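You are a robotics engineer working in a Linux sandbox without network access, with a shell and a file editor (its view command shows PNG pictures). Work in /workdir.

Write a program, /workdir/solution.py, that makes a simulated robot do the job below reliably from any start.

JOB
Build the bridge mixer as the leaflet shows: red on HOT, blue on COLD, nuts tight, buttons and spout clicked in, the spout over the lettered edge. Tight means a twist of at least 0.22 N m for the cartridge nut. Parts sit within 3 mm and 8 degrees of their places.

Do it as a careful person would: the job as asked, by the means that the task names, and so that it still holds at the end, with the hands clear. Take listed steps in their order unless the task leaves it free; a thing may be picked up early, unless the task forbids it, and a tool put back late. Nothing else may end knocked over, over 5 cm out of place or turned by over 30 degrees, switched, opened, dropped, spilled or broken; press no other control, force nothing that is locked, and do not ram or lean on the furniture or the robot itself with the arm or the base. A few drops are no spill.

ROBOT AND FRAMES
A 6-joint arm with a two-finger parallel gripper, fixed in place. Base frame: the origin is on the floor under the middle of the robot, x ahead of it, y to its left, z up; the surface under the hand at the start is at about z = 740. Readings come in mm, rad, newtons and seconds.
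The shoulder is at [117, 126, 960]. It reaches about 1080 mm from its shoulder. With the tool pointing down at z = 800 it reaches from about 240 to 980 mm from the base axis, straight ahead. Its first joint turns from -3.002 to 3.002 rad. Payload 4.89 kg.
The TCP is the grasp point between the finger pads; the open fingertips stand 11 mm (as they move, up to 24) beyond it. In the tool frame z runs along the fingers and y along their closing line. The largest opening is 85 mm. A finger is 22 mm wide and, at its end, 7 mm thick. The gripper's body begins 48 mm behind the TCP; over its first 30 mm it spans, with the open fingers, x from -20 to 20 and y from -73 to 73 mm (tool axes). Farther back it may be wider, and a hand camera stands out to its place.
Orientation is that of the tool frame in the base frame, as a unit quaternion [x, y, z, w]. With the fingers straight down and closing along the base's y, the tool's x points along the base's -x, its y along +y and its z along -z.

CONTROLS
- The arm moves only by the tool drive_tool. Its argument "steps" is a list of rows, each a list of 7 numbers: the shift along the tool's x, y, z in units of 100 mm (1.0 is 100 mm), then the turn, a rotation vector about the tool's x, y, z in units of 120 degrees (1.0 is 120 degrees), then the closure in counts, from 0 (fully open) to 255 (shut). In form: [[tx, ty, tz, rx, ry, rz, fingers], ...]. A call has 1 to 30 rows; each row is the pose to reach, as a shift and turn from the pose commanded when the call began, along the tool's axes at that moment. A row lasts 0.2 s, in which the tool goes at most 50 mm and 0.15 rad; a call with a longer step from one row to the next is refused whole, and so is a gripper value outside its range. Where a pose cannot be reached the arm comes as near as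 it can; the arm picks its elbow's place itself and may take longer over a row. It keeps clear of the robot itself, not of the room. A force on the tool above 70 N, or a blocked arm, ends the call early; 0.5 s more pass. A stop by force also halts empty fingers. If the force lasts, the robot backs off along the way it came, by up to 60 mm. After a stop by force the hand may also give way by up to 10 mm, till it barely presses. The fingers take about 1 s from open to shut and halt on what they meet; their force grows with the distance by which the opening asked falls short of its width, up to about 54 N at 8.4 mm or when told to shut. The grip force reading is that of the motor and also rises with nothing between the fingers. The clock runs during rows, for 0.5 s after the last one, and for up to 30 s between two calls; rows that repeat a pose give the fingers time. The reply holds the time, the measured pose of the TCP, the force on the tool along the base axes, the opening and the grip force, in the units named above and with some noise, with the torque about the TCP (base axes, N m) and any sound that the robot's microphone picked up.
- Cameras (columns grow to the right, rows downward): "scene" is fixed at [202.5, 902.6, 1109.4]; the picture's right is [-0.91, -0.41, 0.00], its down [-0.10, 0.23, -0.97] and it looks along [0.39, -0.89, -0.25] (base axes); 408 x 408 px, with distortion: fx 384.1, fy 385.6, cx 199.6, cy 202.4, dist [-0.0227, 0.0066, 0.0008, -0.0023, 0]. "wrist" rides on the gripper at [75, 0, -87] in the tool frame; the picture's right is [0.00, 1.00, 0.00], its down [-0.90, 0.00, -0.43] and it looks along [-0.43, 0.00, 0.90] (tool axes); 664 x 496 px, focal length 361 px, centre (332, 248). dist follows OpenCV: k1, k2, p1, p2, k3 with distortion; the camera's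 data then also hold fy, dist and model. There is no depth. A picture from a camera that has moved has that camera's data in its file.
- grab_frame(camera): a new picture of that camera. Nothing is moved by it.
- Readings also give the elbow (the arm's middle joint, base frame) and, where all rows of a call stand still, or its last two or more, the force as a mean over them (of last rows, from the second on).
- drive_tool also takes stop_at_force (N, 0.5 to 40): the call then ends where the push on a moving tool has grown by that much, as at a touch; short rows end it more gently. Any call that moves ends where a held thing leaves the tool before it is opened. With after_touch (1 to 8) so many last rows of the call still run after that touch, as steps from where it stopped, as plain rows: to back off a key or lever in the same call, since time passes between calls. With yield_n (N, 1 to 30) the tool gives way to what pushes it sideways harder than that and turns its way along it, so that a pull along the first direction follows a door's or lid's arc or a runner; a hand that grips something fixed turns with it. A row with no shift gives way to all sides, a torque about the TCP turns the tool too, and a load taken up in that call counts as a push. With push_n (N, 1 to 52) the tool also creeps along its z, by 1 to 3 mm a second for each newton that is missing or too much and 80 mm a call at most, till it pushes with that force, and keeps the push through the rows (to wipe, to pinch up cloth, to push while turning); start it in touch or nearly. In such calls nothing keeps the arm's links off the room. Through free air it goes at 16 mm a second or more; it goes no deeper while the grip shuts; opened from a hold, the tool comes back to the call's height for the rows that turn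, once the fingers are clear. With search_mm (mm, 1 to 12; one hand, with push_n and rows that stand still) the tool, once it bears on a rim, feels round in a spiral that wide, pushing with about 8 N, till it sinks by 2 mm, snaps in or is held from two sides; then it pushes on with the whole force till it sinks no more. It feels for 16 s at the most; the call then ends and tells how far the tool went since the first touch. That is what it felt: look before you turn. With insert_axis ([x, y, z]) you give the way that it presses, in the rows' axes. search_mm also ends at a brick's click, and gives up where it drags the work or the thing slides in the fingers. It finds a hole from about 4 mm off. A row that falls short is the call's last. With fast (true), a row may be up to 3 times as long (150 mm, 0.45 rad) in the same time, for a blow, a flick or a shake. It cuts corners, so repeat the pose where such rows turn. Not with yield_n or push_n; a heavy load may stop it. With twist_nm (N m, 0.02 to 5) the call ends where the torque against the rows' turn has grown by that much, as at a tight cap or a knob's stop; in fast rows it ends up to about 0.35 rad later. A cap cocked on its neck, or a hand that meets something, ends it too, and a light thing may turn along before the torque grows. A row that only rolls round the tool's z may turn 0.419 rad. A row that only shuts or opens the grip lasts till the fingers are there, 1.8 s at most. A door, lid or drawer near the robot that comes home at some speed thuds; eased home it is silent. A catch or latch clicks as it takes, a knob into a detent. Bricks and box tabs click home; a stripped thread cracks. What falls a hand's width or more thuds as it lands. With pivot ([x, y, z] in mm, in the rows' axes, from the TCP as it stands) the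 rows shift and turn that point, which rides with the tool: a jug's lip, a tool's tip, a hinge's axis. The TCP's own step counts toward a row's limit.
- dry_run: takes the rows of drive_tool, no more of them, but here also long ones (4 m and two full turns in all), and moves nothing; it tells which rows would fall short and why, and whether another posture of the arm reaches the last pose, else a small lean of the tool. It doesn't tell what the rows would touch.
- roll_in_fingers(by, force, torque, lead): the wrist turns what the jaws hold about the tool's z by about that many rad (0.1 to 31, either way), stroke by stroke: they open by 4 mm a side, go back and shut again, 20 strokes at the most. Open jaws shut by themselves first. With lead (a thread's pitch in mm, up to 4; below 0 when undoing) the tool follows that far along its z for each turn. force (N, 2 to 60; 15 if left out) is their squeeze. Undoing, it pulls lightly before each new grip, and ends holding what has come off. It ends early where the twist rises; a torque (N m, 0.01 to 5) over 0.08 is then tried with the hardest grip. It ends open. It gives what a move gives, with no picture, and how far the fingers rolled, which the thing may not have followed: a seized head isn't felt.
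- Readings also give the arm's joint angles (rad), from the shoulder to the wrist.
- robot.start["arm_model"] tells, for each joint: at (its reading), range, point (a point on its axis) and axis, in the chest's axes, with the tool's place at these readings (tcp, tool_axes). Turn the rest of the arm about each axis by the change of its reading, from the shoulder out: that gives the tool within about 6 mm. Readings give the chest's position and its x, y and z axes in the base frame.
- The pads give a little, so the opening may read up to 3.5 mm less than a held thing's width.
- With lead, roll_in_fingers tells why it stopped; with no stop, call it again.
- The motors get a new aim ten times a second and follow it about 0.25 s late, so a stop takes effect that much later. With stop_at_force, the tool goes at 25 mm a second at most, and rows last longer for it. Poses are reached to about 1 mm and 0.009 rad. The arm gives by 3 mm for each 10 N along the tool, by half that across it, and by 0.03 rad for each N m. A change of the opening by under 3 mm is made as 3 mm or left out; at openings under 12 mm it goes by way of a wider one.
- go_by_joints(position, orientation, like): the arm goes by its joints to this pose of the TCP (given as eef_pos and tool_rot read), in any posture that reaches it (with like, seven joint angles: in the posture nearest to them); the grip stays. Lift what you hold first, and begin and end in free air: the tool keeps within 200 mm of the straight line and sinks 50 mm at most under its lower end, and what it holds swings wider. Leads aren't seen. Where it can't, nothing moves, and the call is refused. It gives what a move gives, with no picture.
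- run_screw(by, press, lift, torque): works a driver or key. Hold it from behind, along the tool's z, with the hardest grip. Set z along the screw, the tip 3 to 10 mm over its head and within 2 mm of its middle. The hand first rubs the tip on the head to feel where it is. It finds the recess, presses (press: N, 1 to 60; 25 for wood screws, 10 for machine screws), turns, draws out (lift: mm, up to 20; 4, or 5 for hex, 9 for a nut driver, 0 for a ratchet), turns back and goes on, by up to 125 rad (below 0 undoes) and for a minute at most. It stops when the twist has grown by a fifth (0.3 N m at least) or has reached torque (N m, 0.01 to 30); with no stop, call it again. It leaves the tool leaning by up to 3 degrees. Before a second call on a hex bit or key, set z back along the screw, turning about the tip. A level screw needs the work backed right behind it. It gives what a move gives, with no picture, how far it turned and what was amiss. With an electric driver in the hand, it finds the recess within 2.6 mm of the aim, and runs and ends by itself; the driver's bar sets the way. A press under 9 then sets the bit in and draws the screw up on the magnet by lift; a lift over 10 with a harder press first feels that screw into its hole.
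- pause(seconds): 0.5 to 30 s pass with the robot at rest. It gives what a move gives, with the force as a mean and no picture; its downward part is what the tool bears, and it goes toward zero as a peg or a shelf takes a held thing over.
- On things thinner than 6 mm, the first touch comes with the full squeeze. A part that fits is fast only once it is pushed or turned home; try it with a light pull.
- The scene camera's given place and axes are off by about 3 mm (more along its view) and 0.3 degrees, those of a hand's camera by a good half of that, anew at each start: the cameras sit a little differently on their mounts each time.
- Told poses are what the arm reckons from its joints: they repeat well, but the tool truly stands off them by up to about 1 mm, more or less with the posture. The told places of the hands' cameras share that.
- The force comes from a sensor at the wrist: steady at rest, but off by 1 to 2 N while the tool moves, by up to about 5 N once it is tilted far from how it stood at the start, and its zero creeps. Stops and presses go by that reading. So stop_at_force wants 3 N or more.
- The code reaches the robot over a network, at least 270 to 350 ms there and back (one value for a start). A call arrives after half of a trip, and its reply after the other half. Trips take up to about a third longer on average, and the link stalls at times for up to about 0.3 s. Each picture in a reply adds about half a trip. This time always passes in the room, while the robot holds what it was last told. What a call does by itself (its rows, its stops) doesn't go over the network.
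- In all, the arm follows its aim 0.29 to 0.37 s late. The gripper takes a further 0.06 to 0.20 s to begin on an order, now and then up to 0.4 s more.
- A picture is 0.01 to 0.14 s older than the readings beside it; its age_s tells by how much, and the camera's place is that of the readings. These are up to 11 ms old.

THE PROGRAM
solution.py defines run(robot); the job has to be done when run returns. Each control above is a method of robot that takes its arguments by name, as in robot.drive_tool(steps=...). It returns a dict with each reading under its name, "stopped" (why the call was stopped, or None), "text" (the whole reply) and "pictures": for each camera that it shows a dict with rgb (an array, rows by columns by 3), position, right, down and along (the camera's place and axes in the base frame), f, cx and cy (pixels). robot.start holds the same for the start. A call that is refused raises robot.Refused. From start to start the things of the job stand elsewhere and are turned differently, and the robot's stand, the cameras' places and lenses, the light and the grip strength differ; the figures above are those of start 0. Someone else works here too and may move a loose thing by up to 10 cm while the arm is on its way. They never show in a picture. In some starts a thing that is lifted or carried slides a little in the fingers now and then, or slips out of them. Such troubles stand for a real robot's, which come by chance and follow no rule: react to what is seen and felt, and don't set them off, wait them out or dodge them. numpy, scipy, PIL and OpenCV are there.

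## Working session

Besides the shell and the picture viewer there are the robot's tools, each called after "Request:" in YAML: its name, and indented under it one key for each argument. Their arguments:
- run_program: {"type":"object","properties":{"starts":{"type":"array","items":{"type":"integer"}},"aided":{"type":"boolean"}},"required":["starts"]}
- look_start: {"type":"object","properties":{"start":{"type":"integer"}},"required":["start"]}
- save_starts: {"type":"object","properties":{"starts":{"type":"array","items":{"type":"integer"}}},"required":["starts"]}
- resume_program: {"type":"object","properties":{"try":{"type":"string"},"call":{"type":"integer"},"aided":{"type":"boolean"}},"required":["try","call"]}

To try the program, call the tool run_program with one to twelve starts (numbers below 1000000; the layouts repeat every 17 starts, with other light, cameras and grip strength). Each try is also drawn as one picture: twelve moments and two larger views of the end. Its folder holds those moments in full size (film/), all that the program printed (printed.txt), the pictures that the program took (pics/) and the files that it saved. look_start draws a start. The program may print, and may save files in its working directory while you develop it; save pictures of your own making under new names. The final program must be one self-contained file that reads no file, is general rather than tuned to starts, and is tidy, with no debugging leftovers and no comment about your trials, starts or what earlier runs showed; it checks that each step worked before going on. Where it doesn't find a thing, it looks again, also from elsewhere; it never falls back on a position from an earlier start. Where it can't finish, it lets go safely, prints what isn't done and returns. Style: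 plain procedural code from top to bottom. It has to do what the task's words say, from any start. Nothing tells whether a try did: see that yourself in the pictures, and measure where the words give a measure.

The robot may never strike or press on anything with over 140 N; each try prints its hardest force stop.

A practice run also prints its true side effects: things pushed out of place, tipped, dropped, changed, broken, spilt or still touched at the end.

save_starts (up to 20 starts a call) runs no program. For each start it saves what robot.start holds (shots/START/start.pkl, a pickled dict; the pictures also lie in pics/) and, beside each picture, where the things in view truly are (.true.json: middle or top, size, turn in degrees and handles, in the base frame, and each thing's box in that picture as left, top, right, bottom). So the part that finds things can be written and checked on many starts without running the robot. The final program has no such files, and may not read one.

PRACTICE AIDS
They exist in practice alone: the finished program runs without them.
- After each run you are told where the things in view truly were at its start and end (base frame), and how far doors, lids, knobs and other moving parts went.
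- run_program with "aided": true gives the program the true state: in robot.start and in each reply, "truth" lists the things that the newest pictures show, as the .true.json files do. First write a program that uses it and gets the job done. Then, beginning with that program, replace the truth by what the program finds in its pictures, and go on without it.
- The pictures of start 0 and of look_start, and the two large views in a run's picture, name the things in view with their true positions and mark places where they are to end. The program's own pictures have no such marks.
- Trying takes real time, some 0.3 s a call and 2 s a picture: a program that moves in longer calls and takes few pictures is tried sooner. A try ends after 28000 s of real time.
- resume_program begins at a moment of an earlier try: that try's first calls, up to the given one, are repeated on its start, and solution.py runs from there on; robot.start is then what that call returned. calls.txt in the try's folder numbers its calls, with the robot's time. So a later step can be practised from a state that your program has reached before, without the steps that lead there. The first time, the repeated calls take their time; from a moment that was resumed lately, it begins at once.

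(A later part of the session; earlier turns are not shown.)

```bash
cd /workdir && ls && ls dev && wc -l dev/p*.py && cat dev/p4_plan.py
```

```text
dev
pics
runs
shots
solution.py
start0
base0.py
build.py
cal.py
collect.py
debug.py
droptest.py
dv.py
f1.py
ld.py
lg.sh
mont.py
p1_models.py
p2_vision.py
p2b_search.py
p3_arm.py
p4_plan.py
p5_look.py
p6_work.py
pl.py
rp.py
sub.py
sv.py
  259 dev/p1_models.py
  224 dev/p2_vision.py
  212 dev/p2b_search.py
  135 dev/p3_arm.py
  253 dev/p4_plan.py
  203 dev/p5_look.py
  361 dev/p6_work.py
   27 dev/pl.py
 1674 total
# ---------------------------------------------------------------- keeping clear

CAMERA_BOXES = np.array([((35, -20, -126), (104, 20, -76)), ((-60, -24, -120), (-30, 24, -76))], float)
CORNERS = grid((0, 1), (0, 1), (0, 1))
PLENTY = 20.0


def surface(item):
    return apply(item.where, np.vstack([item.model.skin[:, :3], item.model.edges[:, :3]]))


def surroundings(skip=None):
    """Points on everything that the hand could meet, apart from the part in it."""
    rim = np.array(block((*BOARD_HALF, 1), (0, 0, 0))["edges"])[:, :3]
    things = [item for item in scene.fixed + scene.fitted + scene.loose if item is not skip]
    return cKDTree(np.vstack([apply(scene.base, rim[rim[:, 2] > 0.5] + (BOARD_X, 0, -1)), *map(surface, things)]))


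def solid_hand(width, back=0):
    """The hand's boxes, drawn out backward to cover the way that it comes in."""
    boxes = np.vstack([hand_boxes(width), CAMERA_BOXES])
    boxes[:, 0, 2] -= back
    return boxes


def hand_corners(tool, boxes):
    return apply(tool, (boxes[:, :1] + CORNERS * (boxes[:, 1:] - boxes[:, :1])).reshape(-1, 3))


def distance_to(points, tool, boxes):
    local = (points - tool[:3, 3]) @ tool[:3, :3]
    local = local[((local > boxes[:, 0].min(0) - PLENTY) & (local < boxes[:, 1].max(0) + PLENTY)).all(1)]
    outside = np.maximum(np.maximum(boxes[:, :1] - local, local - boxes[:, 1:]), 0)
    return np.sqrt((outside ** 2).sum(2).min(initial=PLENTY ** 2))


def room(tool, boxes, obstacles):
    """The least gap that the hand and the arm leave to the floor and the obstacles, up to PLENTY."""
    corners = hand_corners(tool, boxes)
    least = (corners[:, 2] - floor_height(corners)).min() + 0.5
    if least <= 0:
        return least
    joints = np.vstack([apply(tool, (0, 0, -185)), posture(tool).joints])
    links = np.vstack([np.linspace(a, b, 5) for a, b in zip(joints, joints[1:])])
    least = min(least, obstacles.query(links, distance_upper_bound=90)[0].min() - 64, links[:, 2].min() - scene.base[2, 3] - 70)
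    return min(least, distance_to(obstacles.data, tool, boxes))


def part_room(item, where, obstacles):
    return min(obstacles.query(apply(where, item.model.hull), distance_upper_bound=60)[0].min(), 60)


def lowest(tool):
    """Height of the lowest point of the hand and of what it holds."""
    points = [hand_corners(tool, solid_hand(arm.width))] + [apply(tool @ item.in_hand, item.model.hull) for item in scene.held]
    return np.vstack(points)[:, 2].min()


def route_to(goal):
    """Stops on a clear way up, across and down to the goal; None if there is no such way."""
    obstacles, boxes, start = surroundings(), solid_hand(arm.width), arm.aim
    home = pose(apply(scene.base, (-140, 0, 0)), DOWN)

    def raised(tool, height):
        return drawn_in(shifted(tool, Z * max(0, height - lowest(tool))))

    def clear(first, last, margin, carried):
        return all(posture(tool).spare > -3 and room(tool, boxes, obstacles) > margin
                   and all(part_room(item, tool @ item.in_hand, obstacles) > margin for item in carried)
                   for tool in between(first, last, 20, 0.2))
    for height in scene.base[2, 3] + np.array([88, 115, 145, 180, 230, 290]):
        for detour in ([], [home]):
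            stops = [raised(tool, height) for tool in (start, *detour, goal)]
            if (all(clear(a, b, 10, scene.held) for a, b in zip(stops, stops[1:]))
                    and clear(start, stops[0], 0.5, []) and clear(stops[-1], goal, 1, scene.held)):
                return stops + [goal]
    return None


# ---------------------------------------------------------------- choosing a grasp

def hold(width, tips, end, flats=None, frame=pose()):
    """A stretch of a part that can be pinched.

    It has a width, heights for the fingertips, a height at which it ends and, if it is not round, the turn of its flats.
    """
    return SimpleNamespace(width=width, tips=tips, end=end, flats=flats, frame=frame)


def disc_holds(radius, height, tips, dome=0.0):
    """The holds of a squat round part: round its side from above and from below, and by its two faces."""
    return (hold(2 * radius, tips, height - dome), hold(2 * radius, tips, height, frame=pose(height * Z, turn(X, np.pi))),
            *(hold(height, (3,), 2 * radius, 0, pose(height / 2 * Z - radius * way, swing(Z, way))) for way in (X, Y, -X, -Y)))


def part(*holds, top, seat, release=None, turns=24, pitch=16, push=6, slack=2.5):
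    """How a kind of part is handled. The first hold serves to fit it, the others only to move it.

    top, seat, release: heights over the board of what it goes onto, of its foot in the end, and when it is let go.
    turns: in how many turns about its axis it fits. pitch: the most slant of the hand to that axis, in degrees.
    push, slack: the force at which lowering it stops, and how far short of its release that may happen.
    """
    return SimpleNamespace(holds=holds, top=top, seat=seat, release=release or seat, turns=turns, pitch=pitch, push=push,
                           slack=slack)


STEM_TOP = 118.0
CARTRIDGE = part(hold(8, (49,), 63.6, flats=0), hold(14.6, (31,), 45.5), top=NECK, seat=48, turns=4, push=20)
BUTTON = part(*disc_holds(10.5, 13, (2.5,), dome=2.4), top=STEM_TOP, seat=112.5, push=12)
PARTS = {
    "red cartridge": CARTRIDGE,
    "blue cartridge": CARTRIDGE,
    "nut": part(*disc_holds(17, 16.2, (3, 6)), top=STEM_TOP, seat=63, release=67.5),
    "shroud": part(hold(42, (6, 3, 11), 22), top=STEM_TOP, seat=58),
    "handle": part(hold(36, (3, 5.5), 9.5, flats=np.pi / 4), hold(58, (3, 5.5), 9.5, flats=0),
                   *(hold(12, (14,), 29, frame=pose(9 * Z, swing(Z, way))) for way in (X, Y, -X, -Y)),
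                   top=STEM_TOP, seat=94, turns=4, pitch=8),
    "red button": BUTTON,
    "blue button": BUTTON,
    "limiter": part(*disc_holds(9, 16.6, (8.5, 2.5)), top=NECK, seat=31.5, release=67.5),
    "ring": part(*disc_holds(17.8, 16, (4, 7)), top=NECK, seat=58),
    "lift rod": part(hold(13.8, (68,), 81), hold(6, (38, 20), 62), top=GUIDE_TOP, seat=PLATE, pitch=76, slack=7),
    "spout": part(hold(17.7, (54, 42, 66, 30), 95), hold(20.8, (59,), 76.5, frame=pose(-2 * BEND * X)),
                  *(hold(19.5, (-11,), 11, frame=on_bend(a) @ pose(-0.9 * X)) for a in np.radians([40, 75, 110, 135, 160])),
                  top=NECK, seat=NECK - COLLAR, turns=1, pitch=76, push=20, slack=6),
}
TALL, REVERSIBLE = ("lift rod", "spout"), ("handle", "limiter", "ring")
BACK_OFF, HOVER, SPARE_OPENINGS = 45.0, 20.0, (16, 10, 6)


def grasps(item, direct):
    """Ways to pinch a part, the cheapest first: each has a tool pose in the part's frame, a width and a cost."""
    kind, found = PARTS[item.name], []
    for number, stretch in enumerate(kind.holds[:1] if direct else kind.holds):
        up = (item.where @ stretch.frame)[2, :3]
        level = np.arctan2(up[1], up[0]) if up[2] < 0.995 else -np.arctan2(item.where[1, 0], item.where[0, 0])
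        ways = level + np.arange(24) * np.pi / 12 if stretch.flats is None else stretch.flats + np.arange(4) * np.pi / 2
        for way, pitch in grid(ways, np.radians(np.arange(-135, 136, 7.5))):
            if abs(pitch) > np.radians(kind.pitch if direct else 135) or abs(up @ (-np.sin(way), np.cos(way), 0)) > 0.65:
                continue
            about = turn(Z, way)
            rotation = about @ turn(Y, pitch) @ DOWN
            lean = np.arccos(np.clip(-up @ rotation[:, 2], -1, 1))
            for (rank, low), past in product(enumerate(stretch.tips), (11, 8.5, 6.5, 4, 2.5)):
                across, height = past - 11 * abs(np.cos(pitch)), low + 11 * abs(np.sin(pitch))
                if lean < 1.15 and max(low, height - across * min(abs(np.tan(pitch)), 10)) < stretch.end - 3.5:
                    tip = about @ (-np.copysign(across, pitch), 0, height)
                    cost = ((5 if direct else 2) * abs(pitch) + 2 * lean + 3 * abs(up @ rotation[:, 1])
                            + 0.7 * rank + (11 - past) / 2 + min(number, 2))
                    tool = stretch.frame @ pose(tip - finger_reach(stretch.width) * rotation[:, 2], rotation)
                    found.append(SimpleNamespace(tool=tool, width=stretch.width, cost=cost))
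    return sorted(found, key=lambda grasp: grasp.cost)


def pick_cost(item, grasp, obstacles, margin):
    """How awkward a grasp is to take, and the opening to come in with; None if it cannot be taken."""
    tool = item.where @ grasp.tool
    if not all(within_reach(near, 2) for near in (tool, shifted(tool, 35 * Z), backed(tool, BACK_OFF))):
        return None
    shut, skin = room(tool, solid_hand(grasp.width), obstacles), surface(item)
    if shut < margin or distance_to(skin, tool, solid_hand(grasp.width + 3.6)) <= 0:
        return None
    pads_lie_flat = distance_to(skin, tool, solid_hand(grasp.width + 0.8)) > 0
    awkward = abs(posture(tool).roll) / 6 + (0 if pads_lie_flat else 3)
    for spare in SPARE_OPENINGS:
        boxes = solid_hand(grasp.width + spare, BACK_OFF)
        gap_left = min(room(tool, boxes, obstacles), 2 * distance_to(skin, tool, boxes))
        if gap_left > margin:
            return awkward + 8 / gap_left + 3 / shut + (16 - spare) / 5, grasp.width + spare
    return None


def placing(grasp, goals, obstacles, margin, limit=np.inf):
    """The best of the (cost, pose) goals at which the hand can let the part go: (cost, pose), or None."""
    best = None
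    for cost, goal in goals:
        tool = goal @ grasp.tool
        cost += abs(posture(tool).roll) / 6
        if cost + 0.5 > limit or not all(within_reach(near, 8) for near in (tool, shifted(tool, 80 * Z), backed(tool, BACK_OFF))):
            continue
        gap_left = room(tool, solid_hand(grasp.width + 1), obstacles)
        if gap_left > margin:
            gap_left = min(room(tool, solid_hand(grasp.width + 10, BACK_OFF), obstacles),
                           room(shifted(tool, 25 * Z), solid_hand(grasp.width), obstacles))
        if gap_left > margin and cost + 8 / gap_left < limit:
            best, limit = (cost + 8 / gap_left, goal), cost + 8 / gap_left - 0.3
    return best


def seats(item, socket):
    """The poses in which a part may be let go at its socket, as goals."""
    kind = PARTS[item.name]
    return [(0, socket @ pose(kind.release * Z, turn(Z, 2 * np.pi * k / kind.turns))) for k in range(kind.turns)]


def free_spots(item, obstacles):
    """A few level, roomy spots within easy reach."""
    spots = apply(scene.base, grid(np.arange(-260, 160, 20), np.arange(-320, 321, 20), (0,)))
    spots[:, 2] = floor_height(spots)
    ring = np.array(circle(item.model.radius + 12, 0))[:, :3]
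    spots = spots[(floor_height(spots[:, None] + ring) == spots[:, 2:]).all(1) & (spots[:, 2] <= scene.base[2, 3])]
    gaps = obstacles.query(spots + 25 * Z)[0] - item.model.radius
    reach = np.linalg.norm((spots - arm.shoulder)[:, :2], axis=1)
    way = np.linalg.norm(spots - middle(item), axis=1)
    costs = 130 / gaps.clip(1, 80) + abs(reach - 550) / 150 + way / 400 + 5 * (way < 60) * (tilt(item.where) > 1)
    chosen = []
    for spot in spots[np.argsort(costs)]:
        if len(chosen) < 3 and all(np.linalg.norm(spot - other) > 120 for other in chosen):
            chosen.append(spot)
    return chosen


def parking_poses(item, grasp, spots, lying=True):
    """Poses in which to set a part down so that it is easier to take, as goals: upright, or else lying within reach."""
    way = np.arctan2(-grasp.tool[0, 1], grasp.tool[1, 1])
    attitudes = [] if item.name in TALL else [(0, turn(Z, -way))]
    if item.name in REVERSIBLE and tilt(item.where) > 1:
        attitudes += [(0, turn(X, np.pi) @ turn(Z, -way))]
    if lying and tilt(item.where) > 1:
        attitudes += [(8, item.where[:3, :3])]
    if lying and tilt(item.where) > 2:
        attitudes += [(4, turn(Y, np.pi / 2) @ turn(Z, spin)) for spin in (-way, np.pi - way)]
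    goals = []
    for (rank, spot), (cost, attitude), heading in product(enumerate(spots), attitudes, np.arange(12) * np.pi / 6):
        rotation = turn(Z, heading) @ attitude
        goal = pose(at_rest(item.model, rotation, spot[None])[0] - rotation @ item.model.middle, rotation)
        sunk = max(spot[2] + 1.5 - hand_corners(goal @ grasp.tool, solid_hand(grasp.width + 1))[:, 2].min(), 0)
        outward = rotation[:2, 2] @ unit((spot - arm.shoulder)[:2])
        if sunk < (6 if cost else 1):
            goals.append((cost + 0.5 * rank + sunk + (3 * abs(outward + 0.4) if cost else 0), shifted(goal, sunk * Z)))
    return sorted(goals, key=lambda goal: goal[0])


def choose_grasp(item, socket):
    """The best grasp, with its opening and goal: one that serves to fit the part or else to set it down better."""
    obstacles = surroundings(item)
    plans = [*product((1.8, 0.3), ("fit",) if item.name in TALL else ("fit", "stand")), (1.8, "lay"), (0.3, "lay")]
    for margin, plan in plans:
        direct = plan == "fit"
        best, least, spots = None, np.inf, [] if direct else free_spots(item, obstacles)
        for grasp in grasps(item, direct):
            taking = grasp.cost + 1.5 < least and pick_cost(item, grasp, obstacles, margin)
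            if taking and grasp.cost + taking[0] + 0.5 < least:
                goals = seats(item, socket) if direct else parking_poses(item, grasp, spots, plan == "lay")
                leaving = placing(grasp, goals, obstacles, 1.2, least - grasp.cost - taking[0])
                if leaving:
                    best, least = grasp, grasp.cost + taking[0] + leaving[0]
                    best.opening, best.goal, best.direct = taking[1], leaving[1], direct
        if best:
            return best
    return None
```

```bash
cd /workdir && cat dev/p6_work.py
```

```text
# ---------------------------------------------------------------- carrying parts

def still_held(item):
    return arm.width > item.grip_width - 3.5


def pick(item, grasp, views):
    """Take a part and lift it off its place."""
    arm.grip = closure(grasp.opening)
    travel(backed(item.where @ grasp.tool, BACK_OFF))
    view = look()
    where = settled(item, refine(item.model, item.where, views + [view], (4, 3, 2, 2)), views + [view])[1]
    note_fit("near", item, where, quality(item.model, where, [view]), quality(item.model, where, views))
    require(quality(item.model, where, [view]) > 0.4 * quality(item.model, where, views), "it has been moved")
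    item.where = where
    tool = item.where @ grasp.tool
    go(backed(tool, BACK_OFF - 8), tool, stop_at_force=6)
    short = apply(np.linalg.inv(arm.tool), tool[:3, 3])
    note("in", short, arm.reply["stopped"])
    if np.linalg.norm(short) < 3:
        set_grip(SHUT)
    note("width", arm.width, grasp.width)
    if not -3.5 < arm.width - grasp.width < (1.4 if grasp.direct and "cartridge" in item.name else 3.5):
        empty = arm.width < 3
        set_grip(closure(grasp.opening))
        go(backed(tool, BACK_OFF))
        if empty:
            give_up_spot(item)
        raise RuntimeError("the grasp missed")
    forget(item)
    item.in_hand, item.grip_width, item.taken_at = pose(short * [1, 0, 1]) @ np.linalg.inv(grasp.tool), arm.width, tool
    scene.held.append(item)
    stopped = go(shifted(arm.aim, 35 * Z), stop_at_force=40)
    require(not stopped and still_held(item), "it did not come up")


def check_hold(item):
    """Measure how the part sits in the fingers, where it may have slid. Returns the view."""
    view = look()
    require(still_held(item), "it slipped out")
    model, axes, centre = item.model, arm.tool[:3, :3], middle(item)
    firm = refine(model, item.where, [view], (3, 2, 2), (0.3, 0.1, 0.3, 0.003, 0.01, 0.01), axes)
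    rotations = [turn(axes[:, 1], angle) @ item.where[:3, :3] for angle in span(-0.4, 0.4, 0.09)]
    guesses = scan(model, rotations, lambda _: centre + grid(span(-6, 6, 1), (0,), span(-6, 12, 1)) @ axes.T, [view], 0.8)
    guesses = guesses[:3] + [shifted(item.where, -drop * Z) for drop in (0, 2, 4, 6, 9, 12)]
    slid = [refine(model, where, [view], (4, 3, 2, 2), (1, 0.1, 1, 0.003, 0.05, 0.03), axes) for where in guesses]
    if item.name == "spout":
        guesses += [nudged(item.where, np.r_[0, 0, 0, axis * angle], arm.tool[:3, 3]) for axis in axes.T for angle in (-0.15, 0.15)]
        slid += [refine(model, where, [view], (24, 18, 12, 9, 7, 5, 4, 3, 2), (3, 1, 3, 0.1, 0.1, 0.1), axes) for where in guesses]

    def merit(where):
        shift, twist = apart(where, firm)
        return quality(model, where, [view]) / (1 if where is firm else 1.2 + min(0.06 * shift + twist, 0.7))
    note_hold(item, view, firm, max(slid, key=merit), merit)
    item.where = max([firm] + slid, key=merit)
    item.in_hand = np.linalg.inv(arm.tool) @ item.where
    return view


def tool_for(item, goal):
    return goal @ np.linalg.inv(item.in_hand)


def present_grasp(item):
    return SimpleNamespace(tool=np.linalg.inv(item.in_hand), width=item.grip_width)


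def let_go(item):
    """Open the fingers and draw them back along themselves."""
    where = arm.tool @ item.in_hand
    set_grip(closure(item.grip_width + 11))
    forget(item)
    item.where = where
    go(backed(arm.aim, BACK_OFF))


def set_down(item, goal):
    """Lower the held part until it touches down, and leave it there."""
    travel(tool_for(item, shifted(goal, 30 * Z)))
    tool = tool_for(item, goal)
    check_hold(item)
    if room(tool_for(item, goal), solid_hand(arm.width), surroundings()) > 0:
        tool = tool_for(item, goal)
    go(shifted(tool, 22 * Z), shifted(tool, -4 * Z), stop_at_force=4)
    note("set down", (arm.tool @ item.in_hand)[:3, 3] - goal[:3, 3], arm.reply["stopped"])
    let_go(item)
    scene.loose.append(item)


def free_hand():
    """After a trouble, put down what is still held, or look for what was lost."""
    for item in list(scene.held):
        if still_held(item):
            go(shifted(arm.aim, np.clip(scene.base[2, 3] + STEM_TOP + 15 - lowest(arm.aim), 1, 80) * Z), stop_at_force=30)
        look()
        if still_held(item):
            grasp, obstacles = present_grasp(item), surroundings()
            found = placing(grasp, parking_poses(item, grasp, free_spots(item, obstacles)), obstacles, 1)
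            set_down(item, found[1] if found else item.taken_at @ item.in_hand)
        else:
            forget(item)
            set_grip(closure(50))
            search_round(middle(item))


# ---------------------------------------------------------------- fitting parts

CLICK_FORCE, FIRST_PUSH, TIGHT = 50, 14, 0.34


def foot(item):
    """Height of the held part's foot over the board."""
    return (arm.tool @ item.in_hand)[2, 3] - scene.base[2, 3]


def straight_down():
    """The direction of gravity along the tool's axes."""
    return [*map(float, -arm.aim[2, :3])]


def line_up(item, goal):
    """Bring the held part over its socket, and measure both there. Returns where the part is to go."""
    kind = PARTS[item.name]
    height = (kind.top + HOVER - kind.release) * Z
    travel(tool_for(item, shifted(goal, height)))
    for _ in range(3):
        view = check_hold(item)
        base = refine(scene.shapes["base"], scene.base, [view], (4, 3, 2, 2), (1, 1, 0.01, *LEVEL, 1e-3))
        note("base shift", base[:3, 3] - scene.base[:3, 3], match(scene.shapes["base"], base, [view])[0])
        measured = shifted(goal, base[:3, 3] - scene.base[:3, 3])
        hover = tool_for(item, shifted(measured, height))
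        shift, twist = apart(arm.aim, hover)
        if shift < 3 and twist < 0.06:
            break
        require(placing(present_grasp(item), [(0, measured)], surroundings(), 0.1), "it slid too far in the fingers")
        require(not go(hover), "the hand was stopped over the mixer")
    return measured


def feel_for_opening(item, aim):
    """Search round this aim for the opening. A rod would pivot in the fingers if it were dragged, so it is tapped about."""
    if item.name != "lift rod":
        drive([arm.aim] * 3, push_n=max(PARTS[item.name].push, 9), search_mm=3, insert_axis=straight_down())
        return
    closing = unit(aim[:3, 1] * [1, 1, 0])
    for across, along in ((2.8, 0), (-2.8, 0), (0, 2.5), (0, -2.5), (5, 0), (-5, 0), (3, 2.5), (-3, -2.5), (3, -2.5), (-3, 2.5)):
        over = shifted(aim, across * np.cross(closing, Z) + along * closing)
        if foot(item) > GUIDE_TOP - 6:
            go(shifted(arm.aim, (over[2, 3] - arm.aim[2, 3]) * Z), over)
            go(shifted(over, -14 * Z), stop_at_force=4)


def lower(item, goal):
    """Lower the held part into its socket, feeling for the opening if it bears on a rim."""
    kind = PARTS[item.name]
    above = tool_for(item, shifted(goal, (kind.top + 4 - kind.release) * Z))
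    go(above, stop_at_force=6)
    note("above", (arm.tool[:3, 3] - above[:3, 3]))
    arm.aim = arm.tool
    go(above, stop_at_force=6)
    overtravel = 0 if kind.release - kind.seat > 10 else 2.5 + 0.3 * kind.push
    for _ in range(3):
        go(shifted(arm.aim, (tool_for(item, goal)[2, 3] - overtravel - arm.aim[2, 3]) * Z), stop_at_force=kind.push)
        note("lowered", foot(item) - kind.release, (arm.tool @ item.in_hand)[:2, 3] - goal[:2, 3], arm.force, arm.reply["stopped"])
        if still_held(item) and foot(item) > kind.release + kind.slack:
            feel_for_opening(item, above)
            note("searched", foot(item) - kind.release, (arm.tool @ item.in_hand)[:2, 3] - goal[:2, 3])
        require(still_held(item), "it slipped out")
        if foot(item) < kind.release + kind.slack:
            return
    raise RuntimeError("it does not go in")


def click_home(item, socket):
    """Press a part home with the fingertips, harder step by step, until it clicks.

    They bear shut on a button's top. For the spout they come from behind, astride the lift rod, and bear on its collar.
    """
    if item.name == "spout":
        width, rotation = 25, socket[:3, :3] @ turn(Y, 0.52) @ DOWN
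        touch = pose(apply(socket, (NECK + 6) * Z) + rotation @ (11, 0, -finger_reach(width)), rotation)
        set_grip(closure(width))
        travel(backed(touch, 30))
    else:
        rotation = swing(arm.aim[:3, 2], -Z) @ arm.aim[:3, :3]
        touch = pose(apply(item.where, (0, 0, 13 + finger_reach(0))), rotation)
        go(backed(touch, 30))
        set_grip(SHUT)
    if go(shifted(touch, 3 * Z), shifted(touch, -7 * Z), stop_at_force=5):
        for force in (25, CLICK_FORCE, CLICK_FORCE):
            if not arm.clicked:
                drive([arm.aim] * 8, push_n=force, insert_axis=straight_down())
                note("pressed", arm.tool[:3, 3] - touch[:3, 3], arm.force, arm.clicked)
    go(arm.tool, shifted(touch, 3 * Z), backed(touch, BACK_OFF))


def rolled(centre, roll):
    """The upright tool pose at this point in which the last joint stands at this angle."""
    return pose(centre, turn(Z, posture(pose(centre, DOWN)).roll - roll) @ DOWN)


def twist(angle, step, **options):
    """Roll the tool about its axis, in rows of this step."""
    turns = np.linspace(0, angle, max(1, int(np.ceil(abs(angle) / step))) + 1)[1:]
    return drive([arm.aim @ pose(rotation=turn(Z, a)) for a in turns], **options)


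def tighten(nut):
    """Run a nut down its three turns with a light grip, then tighten it slowly. Returns whether it got tight."""
    width = PARTS["nut"].holds[0].width
    centre = np.array([*nut.where[:2, 3], scene.base[2, 3] + 69.5 + finger_reach(width)])
    arm.grip = closure(width + 10)
    blocked = go(rolled(centre + 30 * Z, arm.roll), rolled(centre, arm.roll), stop_at_force=8)
    quick, tight = 3, False
    for _ in range(0 if blocked else 12):
        twist(-ROLL_LIMIT - arm.roll, 0.41)
        go(rolled(centre, -ROLL_LIMIT))
        set_grip(closure(width - 3) if quick else SHUT)
        if quick:
            quick = 0 if twist(2 * ROLL_LIMIT, 0.41, twist_nm=0.15, push_n=4) else quick - 1
        else:
            tight = "torque" in (twist(1.79, 0.06, twist_nm=TIGHT, push_n=4) or "")
        note("stroke", quick, arm.roll + ROLL_LIMIT, arm.reply["torque"][2], arm.tool[:3, 3] - centre, arm.reply["finger_force"], arm.reply["stopped"])
        set_grip(closure(width + 10))
        if tight:
            break
    go(rolled(centre + 55 * Z, arm.roll))
    return tight


def limiter_is_in(socket):
    """Whether green shows down in the bore from straight above, and none above the neck."""
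    for view in views_of([(apply(socket, NECK * Z), 170, (0, -0.47), 0)]):
        def greenness(radius, height):
            points = apply(socket, np.array(circle(radius, height))[:, :3])
            red, green, blue = lookup(view.tone, project(view, points)[0]).T
            return green - (red + blue) / 2
        inside, outside = greenness(6, PARTS["limiter"].seat + 17), greenness(16, SHOULDER)
        note("green", np.percentile(inside, [10, 50, 90]) * 100, np.percentile(outside, [10, 50, 90]) * 100)
        return np.percentile(inside, 70) > np.median(outside) + 0.1
    return False


def along_socket(item, socket, views):
    """The best fit of a part along its socket's axis: its quality and its pose."""
    kind, model = PARTS[item.name], item.model
    rotation = swing(item.where[:3, 2], Z) @ item.where[:3, :3]
    guesses = [pose(apply(socket, height * Z), rotation) for height in np.arange(kind.seat - 2, kind.top + 3, 2)]
    guesses = guesses[1:2] + sorted(guesses, key=lambda where: -quality(model, where, views))[:3]
    fits = [refine(model, where, views, (4, 3, 2, 2), (0.3, 0.3, 0.3, 0.01, 0.01, 0.1)) for where in guesses]
    return max(((quality(model, where, views), where) for where in fits), key=lambda fit: fit[0])


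def confirm(item, socket):
    """See that a part sits in its place. One that does not counts as loose again, or as lost."""
    kind = PARTS[item.name]
    if item.name == "limiter":
        item.where = socket @ pose(kind.seat * Z)
        if limiter_is_in(socket):
            return True
        forget(item)
        return False
    views = [look()]
    for closer in (True, False):
        fit, where = along_socket(item, socket, views)
        local = np.linalg.inv(socket) @ where
        turned = np.arctan2(local[1, 0], local[0, 0]) * kind.turns
        askew = abs(np.arctan2(np.sin(turned), np.cos(turned))) / kind.turns if item.name in ("handle", "spout") else 0
        note_fit("sits", item, where, fit, local[:3, 3] - kind.seat * Z, np.degrees(tilt(local)), np.degrees(askew))
        if fit > 0.22 and np.linalg.norm(local[:3, 3] - kind.seat * Z) < 2.9 and max(tilt(local), askew) < 0.12:
            item.where = where
            return True
        if closer:
            views += close_views(item)
    forget(item)
    if fit > 0.22:
        item.where = where
        scene.loose.append(item)
    return False


def fit_part(item, grasp, socket):
    """Put the held part in its place, and make it fast where it has to be."""
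    goal = line_up(item, grasp.goal)
    arm.clicked = False
    lower(item, goal)
    if item.name == "spout":
        go(shifted(arm.aim, -FIRST_PUSH * Z), stop_at_force=40)
        note("pushed", foot(item) - PARTS["spout"].seat, arm.force, arm.clicked, arm.reply["stopped"])
        go(arm.tool)
    let_go(item)
    scene.fitted.append(item)
    fast = True
    if item.name == "nut":
        fast = tighten(item)
    elif (item.name == "spout" or "button" in item.name) and not arm.clicked:
        item.where = goal
        click_home(item, socket)
        fast = arm.clicked
    require(confirm(item, socket), "it does not sit in its place")
    if not fast:
        forget(item)
        scene.loose.append(item)
        raise RuntimeError("it is not fast")


# ---------------------------------------------------------------- the job

HOT, COLD, MIDDLE, GUIDE = (0, SPACING, 0), (0, -SPACING, 0), (0, 0, 0), (GUIDE_X, 0, 0)
STEPS = (("red cartridge", HOT), ("blue cartridge", COLD), ("nut", HOT), ("nut", COLD), ("shroud", HOT), ("shroud", COLD),
         ("handle", HOT), ("handle", COLD), ("red button", HOT), ("blue button", COLD),
         ("limiter", MIDDLE), ("ring", MIDDLE), ("lift rod", GUIDE), ("spout", MIDDLE))


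def do_step(name, socket):
    """Find, fetch and fit one part, trying again after a trouble. Returns whether it is done."""
    for attempt in range(1, 10):
        try:
            free_hand()
            item, views = locate(name, socket, attempt)
            grasp = choose_grasp(item, socket)
            require(grasp, "it cannot be grasped where it is")
            note_grasp(item, grasp)
            pick(item, grasp, views)
            if grasp.direct:
                fit_part(item, grasp, socket)
                return True
            set_down(item, grasp.goal)
        except (RuntimeError, arm.robot.Refused) as trouble:
            print(f"{name}: {trouble}")
            note("TROUBLE", trouble)
    return False


def stand_clear():
    """Put down whatever is still held, and lift the open hand away."""
    try:
        free_hand()
    except RuntimeError:
        for item in list(scene.held):
            go(shifted(arm.aim, (scene.base[2, 3] + TABLE - lowest(arm.aim)) * Z), stop_at_force=4)
            let_go(item)
    go(drawn_in(shifted(arm.aim, max(BOARD_TOP + 280 - arm.aim[2, 3], 1) * Z)))
    set_grip(OPEN)


def run(robot):
    start_arm(robot)
    vars(scene).update(shapes=build_shapes(), base=None, fixed=[], loose=[], fitted=[], held=[], clutter=[])
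    left = list(STEPS)
    try:
        find_mixer()
        survey(0)
    except RuntimeError as trouble:
        print(f"looking round: {trouble}")
    while scene.fixed and left and do_step(left[0][0], scene.base @ pose(left[0][1])):
        note("===== done", left[0][0])
        left.pop(0)
    stand_clear()
    print("Not done: " + ", ".join(name for name, _ in left) if left else "The mixer is built.")
    note_end()
```

```bash
cd /workdir && cat dev/p1_models.py dev/p3_arm.py
```

```text
"""Assemble the bridge mixer with a wrist camera, edge models of the parts and force-guarded moves."""
from itertools import product
from types import SimpleNamespace

import cv2
import numpy as np
from scipy import ndimage
from scipy.spatial import cKDTree
from scipy.spatial.transform import Rotation

X, Y, Z = np.eye(3)
PLAIN, BRASS, RED, BLUE, GREEN = range(5)
LEVEL = (1e-4, 1e-4)


# ---------------------------------------------------------------- geometry (mm, rad)

def unit(v):
    return v / np.maximum(np.linalg.norm(v, axis=-1, keepdims=True), 1e-12)


def turn(axis, angle):
    return Rotation.from_rotvec(np.asarray(axis, float) * angle).as_matrix()


def rotvec(rotation):
    return Rotation.from_matrix(rotation).as_rotvec()


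def swing(a, b):
    """The shortest rotation that takes direction a to direction b."""
    cross = np.cross(a, b)
    if np.linalg.norm(cross) < 1e-9:
        return np.eye(3) if a @ b > 0 else turn(X, np.pi)
    return turn(unit(cross), np.arctan2(np.linalg.norm(cross), a @ b))


def pose(position=(0, 0, 0), rotation=np.eye(3)):
    matrix = np.eye(4)
    matrix[:3, :3], matrix[:3, 3] = rotation, position
    return matrix


def apply(matrix, points):
    return np.asarray(points, float) @ matrix[:3, :3].T + matrix[:3, 3]


def shifted(matrix, shift):
    return pose(matrix[:3, 3] + shift, matrix[:3, :3])


def tilt(matrix):
    """Angle between a part's axis and the vertical."""
    return np.arccos(np.clip(matrix[2, 2], -1, 1))


def apart(a, b):
    """Distance and angle between two poses."""
    return np.linalg.norm(a[:3, 3] - b[:3, 3]), np.linalg.norm(rotvec(a[:3, :3].T @ b[:3, :3]))


def grid(*axes):
    return np.stack(np.meshgrid(*axes, indexing="ij"), -1).reshape(-1, len(axes))


def span(low, high, step):
    """Evenly spread values, about a step apart and half a step inside the ends."""
    count = max(1, round(abs(high - low) / step))
    return low + (high - low) * (np.arange(count) + 0.5) / count


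# ---------------------------------------------------------------- shapes
# A piece lists its sharp edges (point, tangent, outward), its hoops (centre, axis, radius and the
# surface's radial and axial normal), its skin (point, normal, colour) and a test for inner points.

EDGE_STEP, SKIN_STEP = 2.0, 3.0


def circle(radius, height, outward=(0, 1), centre=(0, 0)):
    return [[centre[0] + radius * np.cos(a), centre[1] + radius * np.sin(a), height, -np.sin(a), np.cos(a), 0,
             outward[0] * np.cos(a), outward[0] * np.sin(a), outward[1]]
            for a in span(0, 2 * np.pi, EDGE_STEP / radius)]


def line(start, end, outward):
    start, end = np.array(start, float), np.array(end, float)
    return [[*(start + (end - start) * s), *unit(end - start), *unit(np.array(outward, float))]
            for s in span(0, 1, EDGE_STEP / np.linalg.norm(end - start))]


def marks(edges):
    """A piece that is only lines on another's surface."""
    return dict(edges=edges, hoops=[], skin=[], inside=lambda p: np.zeros(len(p), bool), frame=pose())


def lathe(profile, colour=PLAIN, frame=pose(), sharp=True):
    """A turned piece; the (radius, height) profile runs out along the bottom and back along the top."""
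    corners = np.array(profile, float)
    ends = np.roll(corners, -1, 0)
    normals = unit(ends - corners)[:, ::-1] * [1, -1]
    edges, hoops, skin = [], [], []
    for start, end, normal, before in zip(corners, ends, normals, np.roll(normals, 1, 0)):
        if sharp and start[0] > 0 and normal @ before < 0.6:
            edges += circle(*start, unit(normal + before))
        if start[0] + end[0] == 0:
            continue
        length = np.linalg.norm(end - start)
        if normal[0] > 0.2:
            hoops += [[0, 0, z, *Z, r, *normal] for r, z in start + np.outer(span(0, 1, EDGE_STEP / length), end - start)]
        for r, z in start + np.outer(span(0, 1, SKIN_STEP / length), end - start):
            skin += [[*e[:3], *e[6:], colour] for e in circle(r, z, normal)[::2]]
    section = np.zeros((8 * int(corners[:, 1].max()) + 24, 8 * int(corners[:, 0].max()) + 16), np.uint8)
    cv2.fillPoly(section, [np.round(corners * 8 + [0, 8]).astype(np.int32)], 1)

    def inside(p):
        rows = np.clip(np.round(p[:, 2] * 8 + 8).astype(int), 0, section.shape[0] - 1)
        columns = np.clip(np.round(np.hypot(p[:, 0], p[:, 1]) * 8).astype(int), 0, section.shape[1] - 1)
        return section[rows, columns] > 0
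    return dict(edges=edges, hoops=hoops, skin=skin, inside=inside, frame=frame)


def rod(radius, low, high, colour=PLAIN, frame=pose(), sharp=True):
    return lathe([(0, low), (radius, low), (radius, high), (0, high)], colour, frame, sharp)


def tube(bore, radius, low, high, colour=PLAIN, frame=pose()):
    return lathe([(bore, low), (radius, low), (radius, high), (bore, high)], colour, frame)


def block(half, centre, colour=PLAIN):
    half = np.array(half, float)
    edges, skin = [], []
    for k in range(3):
        along, u, v = np.roll(np.eye(3), -k, 0)
        for a, b in grid((-1, 1), (-1, 1)):
            outward = a * u + b * v
            edges += line((outward - along) * half, (outward + along) * half, outward)
        for side, a, b in grid((-1, 1), *(span(-h, h, 2 * SKIN_STEP) for h in (u @ half, v @ half))):
            skin.append([*(side * along * half + a * u + b * v), *(side * along), colour])
    return dict(edges=edges, hoops=[], skin=skin, inside=lambda p: (abs(p) < half).all(1), frame=pose(centre))


def shape(*pieces, cell=0.7):
    """Join pieces into one model, with a voxel grid that tells what hides what."""
    def gather(key, width, directions):
        parts = []
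        for piece in pieces:
            rows = np.array(piece[key], float).reshape(-1, width)
            rows[:, :3] = apply(piece["frame"], rows[:, :3])
            for k in directions:
                rows[:, k:k + 3] = rows[:, k:k + 3] @ piece["frame"][:3, :3].T
            parts.append(rows)
        return np.vstack(parts)

    def inside(points):
        return np.any([p["inside"](apply(np.linalg.inv(p["frame"]), points)) for p in pieces], 0)
    edges, hoops, skin = gather("edges", 9, (3, 6)), gather("hoops", 9, (3,)), gather("skin", 7, (3,))
    skin = skin[~inside(skin[:, :3] + 0.4 * skin[:, 3:6])]
    edges = edges[~inside(edges[:, :3] + 0.4 * edges[:, 6:])]
    low, high = skin[:, :3].min(0) - 3 * cell, skin[:, :3].max(0) + 3 * cell
    axes = [np.arange(a, b, cell) for a, b in zip(low, high)]
    solid = np.array([inside(grid([x], *axes[1:])).reshape(len(axes[1]), -1) for x in axes[0]])
    hull = np.vstack([edges[::2, :3], skin[::max(1, len(skin) // 250), :3]])
    mark = (skin[skin[:, 6] == skin[:, 6].max()] if skin[:, 6].any() else edges)[:, :3].mean(0)
    return SimpleNamespace(edges=edges, hoops=hoops, skin=skin, hull=hull, mark=mark, solid=solid, low=low, cell=cell,
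                           middle=(low + high) / 2, radius=np.linalg.norm(skin[:, :3] - (low + high) / 2, axis=1).max())


def cartridge(colour):
    return shape(rod(9.2, 0, 26, colour), rod(12.6, 26, 27.4, BRASS), rod(7.3, 27.4, 45.5, colour),
                 block((3.8, 3.8, 9), (0, 0, 54.6), BRASS), rod(2.4, 63.6, 70, BRASS))


def button(colour):
    return shape(lathe([(0, 7), (2.7, 7), (2.7, 0), (10.5, 0), (10.5, 10.6), (6, 12.3), (0, 13)], colour))


def handle():
    profile = [(0, 10), (3.8, 10), (4.1, 20), (6, 24), (5, 26.5), (2.8, 29), (0, 29)]
    arms = [lathe(profile, frame=pose((0, 0, 9), swing(Z, way)), sharp=False) for way in (X, Y, -X, -Y)]
    square = [line(4.2 * (a + b) + z * Z, 4.2 * (a - b) + z * Z, (z - 9) * Z)
              for a, b in ((X, Y), (Y, X), (-X, Y), (-Y, X)) for z in (0, 18)]
    return shape(rod(11, 0, 18), marks(sum(square, [])), *arms)


BEND, BEND_HEIGHT, PIPE, COLLAR = 40.0, 83.2, 8.85, 23.5


def on_bend(angle):
    """The frame of the spout's pipe at this angle round its bend."""
    return pose((-BEND, 0, BEND_HEIGHT), turn(Y, -angle)) @ pose(BEND * X)


def spout():
    bend = [rod(PIPE, 0, 4.6, sharp=False, frame=on_bend(a) @ pose(-2.3 * Z)) for a in span(0, np.pi, np.pi / 32)]
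    mouth = pose((-2 * BEND, 0, 0))
    return shape(rod(8.8, 0, COLLAR, BRASS), marks(circle(8.8, 6.6, (1, 0)) + circle(8.8, 13.6, (1, 0))),
                 rod(18, COLLAR, COLLAR + 3), rod(PIPE, COLLAR + 3, BEND_HEIGHT, sharp=False), *bend,
                 rod(PIPE, 76.5, BEND_HEIGHT, frame=mouth, sharp=False), rod(10.4, 64, 76.5, frame=mouth), cell=1.0)


SPACING, PLATE, SHOULDER, NECK, GUIDE_X, GUIDE_TOP, DOT_X = 78.0, 21.7, 57.7, 74.0, 34.0, 52.0, -39.8


def mixer_base():
    plate = block((*PLATE_HALF, PLATE / 2), (0, 0, PLATE / 2))
    plate["edges"] = [edge for edge in plate["edges"] if edge[8] > 0]
    guide = [(3.5, PLATE), (7.9, PLATE), (7.9, GUIDE_TOP), (5.2, GUIDE_TOP), (3.5, GUIDE_TOP - 3)]
    pieces = [plate, lathe(guide, frame=pose(GUIDE_X * X)),
              rod(7.2, 0, 2 * SPACING, frame=pose((0, -SPACING, 41.4), swing(Z, Y)), sharp=False)]
    column = [(22.6, PLATE), (22.6, PLATE + 1), (17.3, PLATE + 3), (15.3, PLATE + 6), (15.3, SHOULDER - 7),
              (21, SHOULDER - 2), (21, SHOULDER)]
    for y, bore in ((SPACING, 11.3), (0, 10.4), (-SPACING, 11.3)):
        pieces += [lathe([(bore, PLATE), *column, (bore, SHOULDER)], frame=pose(y * Y)),
                   tube(bore, 13, SHOULDER, NECK, BRASS, pose(y * Y))]
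    dots = circle(8, PLATE, centre=(DOT_X, SPACING)) + circle(8, PLATE, centre=(DOT_X, -SPACING))
    return shape(*pieces, marks(dots), cell=1.5)


TABLE, BOARD_X, BOARD_HALF, PLATE_HALF = -12.0, 50.0, (160.0, 340.0), (54.5, 134.3)
ROD_HOLDER, SPOUT_HOLDER = (175, -200, 0), (178, 290, 0)


def holders():
    return [(shape(tube(bore, radius, 0, height, BRASS)), pose(place))
            for bore, radius, height, place in ((10.1, 17.8, 11.4, (-60, -200, 0)), (10.1, 17.8, 11.4, (20, 200, 0)),
                                                (4.2, 10.8, 24.5, ROD_HOLDER), (9.1, 16.9, 24, SPOUT_HOLDER))]


def leaflet():
    lean = pose(rotation=turn(Y, np.radians(27.8)))
    sheet, foot = block((2, 210, 157), (2, 0, 157)), block((96, 210, 2), (100, 0, 2))
    corners = apply(lean, [(0, -210, 280), (0, -210, 0), (0, 210, 0), (0, 210, 280)])
    rim = [line(start, end, -lean[:3, 0])[::3] for start, end in zip(corners, corners[1:])]
    sheet.update(edges=[], frame=lean @ sheet["frame"])
    foot.update(edges=[])
    return shape(sheet, foot, marks(sum(rim, [])), cell=4.0)


def build_shapes():
    return {
        "red cartridge": cartridge(RED),
        "blue cartridge": cartridge(BLUE),
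        "nut": shape(lathe([(14, 0), (17, 0), (17, 16.2), (8, 16.2), (8, 13.5), (14, 13.5)], BRASS)),
        "shroud": shape(lathe([(18.5, 0), (21, 0), (21, 22), (19.9, 26.5), (14.8, 31), (10, 34), (8.1, 34), (8.1, 26),
                               (18.5, 24)])),
        "handle": handle(),
        "red button": button(RED),
        "blue button": button(BLUE),
        "limiter": shape(tube(2.9, 9, 0, 16.6, GREEN), marks(circle(9, 6.7, (1, 0)) + circle(9, 9.8, (1, 0)))),
        "ring": shape(tube(14.7, 17.8, 0, 16)),
        "lift rod": shape(rod(3, 0, 65.5), lathe([(0, 65), (4.9, 65), (6.9, 67), (6.9, 81), (4.9, 83), (0, 83)]),
                          marks(circle(6.9, 67, (1, 0)) + circle(6.9, 81, (1, 0)) + circle(4.9, 83))),
        "spout": spout(),
        "base": mixer_base(),
        "leaflet": leaflet(),
    }


# ---------------------------------------------------------------- the arm

DOWN = np.diag([-1.0, 1.0, -1.0])
CAMERA = pose((75, 0, -87), turn(Y, -0.4437) @ turn(Z, np.pi / 2))
UPPER_ARM, FOREARM, SIDE_STEP, WRIST_STEP, HAND_LENGTH = 425.0, 392.2, 134.0, 100.0, 242.0
ROLL_LIMIT, OPEN, SHUT, FULL_WIDTH = 2.95, 0, 255, 85.3

arm = SimpleNamespace()


def start_arm(robot):
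    arm.robot, arm.grip, arm.mount_error, arm.clicked = robot, OPEN, pose(), False
    arm.shoulder = np.array(robot.start["chest position"], float) + robot.start["arm_model"]["point"][0]
    take_reading(robot.start)
    arm.aim = arm.tool


def take_reading(reply):
    arm.reply = reply
    arm.tool = pose(reply["eef_pos"], Rotation.from_quat(reply["tool_rot"]).as_matrix())
    arm.width, arm.roll = reply["grip_width"], reply["joint angles"][-1]
    arm.force = np.array(reply["contact_force"], float)
    arm.clicked |= any(sound in str(reply.get("heard")) for sound in ("snap", "click"))


def posture(tool):
    """Reach to spare, first and last joint angle, and the places of the wrist's joints and the elbow."""
    wrist = tool[:3, 3] - HAND_LENGTH * tool[:3, 2] - arm.shoulder
    radius = max(np.hypot(wrist[0], wrist[1]), SIDE_STEP + 1)
    heading = np.arctan2(wrist[1], wrist[0]) - np.arcsin(SIDE_STEP / radius)
    ahead, left = turn(Z, heading)[:, :2].T
    link = np.cross(tool[:3, 2], left)
    inner = wrist - WRIST_STEP * unit(link)
    end = inner - SIDE_STEP * left
    length = np.linalg.norm(end)
    rise = np.arctan2(end[2], end @ ahead) + np.arccos(
        np.clip((UPPER_ARM ** 2 + length ** 2 - FOREARM ** 2) / (2 * UPPER_ARM * length), -1, 1))
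    elbow = UPPER_ARM * (np.cos(rise) * ahead + np.sin(rise) * Z)
    spare = min(UPPER_ARM + FOREARM - 6 - length, length - 230, radius - 270, 500 * (np.linalg.norm(link) - 0.4))
    roll = np.arctan2(left @ tool[:3, 0], left @ tool[:3, 1])
    return SimpleNamespace(spare=spare, heading=heading, roll=roll,
                           joints=arm.shoulder + np.array([wrist, inner, end, elbow]))


def within_reach(tool, margin=0):
    stance = posture(tool)
    return stance.spare > margin and abs(stance.roll) < ROLL_LIMIT


def drawn_in(tool):
    """The pose, drawn toward the shoulder as far as is needed to reach it."""
    inward = unit((arm.shoulder - tool[:3, 3]) * [1, 1, 0])
    far = np.linalg.norm((tool[:3, 3] - arm.shoulder)[:2]) > 600
    for distance in range(0, 200, 10):
        moved = shifted(tool, inward * distance * (1 if far else -1))
        if posture(moved).spare > 2:
            return moved
    return tool


def lean_and_yaw(rotation):
    lean = swing(-Z, rotation[:, 2])
    return rotvec(lean), rotvec(lean.T @ rotation @ DOWN)[2]


def between(start, end, step=45.0, angle=0.135):
    """Poses along the straight way, turning the way round that the last joint allows."""
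    (lean0, yaw0), (lean1, yaw1) = lean_and_yaw(start[:3, :3]), lean_and_yaw(end[:3, :3])
    first, last = posture(start), posture(end)
    by_joints = last.heading - first.heading - last.roll + first.roll
    yaw = yaw1 - yaw0 + 2 * np.pi * np.round((by_joints - yaw1 + yaw0) / (2 * np.pi))
    shift = end[:3, 3] - start[:3, 3]
    count = int(np.ceil(max(np.linalg.norm(shift) / step, (abs(yaw) + np.linalg.norm(lean1 - lean0)) / angle, 1e-3)))
    return [pose(start[:3, 3] + s * shift, turn(lean0 + s * (lean1 - lean0), 1) @ turn(Z, yaw0 + s * yaw) @ DOWN)
            for s in np.arange(1, count + 1) / count]


def drive(poses, **options):
    """Send poses as rows, and keep track of the pose that is commanded. Returns why it stopped, or None."""
    for first in range(0, len(poses), 30):
        batch = poses[first:first + 30]
        steps = [np.linalg.inv(arm.aim) @ p for p in batch]
        rows = [[*map(float, s[:3, 3] / 100), *map(float, rotvec(s[:3, :3]) / np.radians(120)), arm.grip] for s in steps]
        take_reading(arm.robot.drive_tool(steps=rows, **options))
        note_reply(options)
        along = arm.tool[:3, 2]
        eased = shifted(arm.tool, -0.15 * (arm.force + along * (along @ arm.force)) * (np.linalg.norm(arm.force) > 5))
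        shift, twist = apart(eased, batch[-1])
        arm.aim = eased if arm.reply["stopped"] or "push_n" in options or shift > 2.5 or twist > 0.02 else batch[-1]
        if arm.reply["stopped"]:
            return arm.reply["stopped"]
    return None


def go(*stops, brisk=False, **options):
    """Move through these poses in straight lines. Returns why it stopped, or None."""
    poses = []
    for start, end in zip((arm.aim, *stops), stops):
        leg = between(start, end, 70, 0.3) if brisk else between(start, end)
        if brisk:
            leg[-1:] = between([start, *leg][-2], end, 35, 0.15)
        poses += leg + [end] * (len(leg) > 1)
    return drive(poses, **options, **({"fast": True} if brisk else {}))


def closure(width):
    return int(np.clip(round(3 * (FULL_WIDTH - width)), OPEN, SHUT))


def set_grip(counts):
    arm.grip = counts
    drive([arm.aim])


def look():
    """Take a picture with the hand at rest in free air, which also tells just where the hand has settled."""
    reply = arm.robot.grab_frame(camera="wrist")
    picture = reply["pictures"]["wrist"]
    arm.aim = arm.tool = told_camera(picture) @ np.linalg.inv(CAMERA)
    for item in scene.held:
        item.where = arm.tool @ item.in_hand
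    note_picture(picture, reply)
    return make_view(picture, arm.tool, arm.width, arm.mount_error)


def backed(tool, distance):
    return shifted(tool, -distance * tool[:3, 2])


def viewpoint(target, distance, pixel, rotation):
    """The tool pose from which the target shows this far off the picture's middle, in focal lengths."""
    ray = rotation @ CAMERA[:3, :3] @ unit(np.array([*pixel, 1.0]))
    return pose(target - distance * ray - rotation @ CAMERA[:3, 3], rotation)
```

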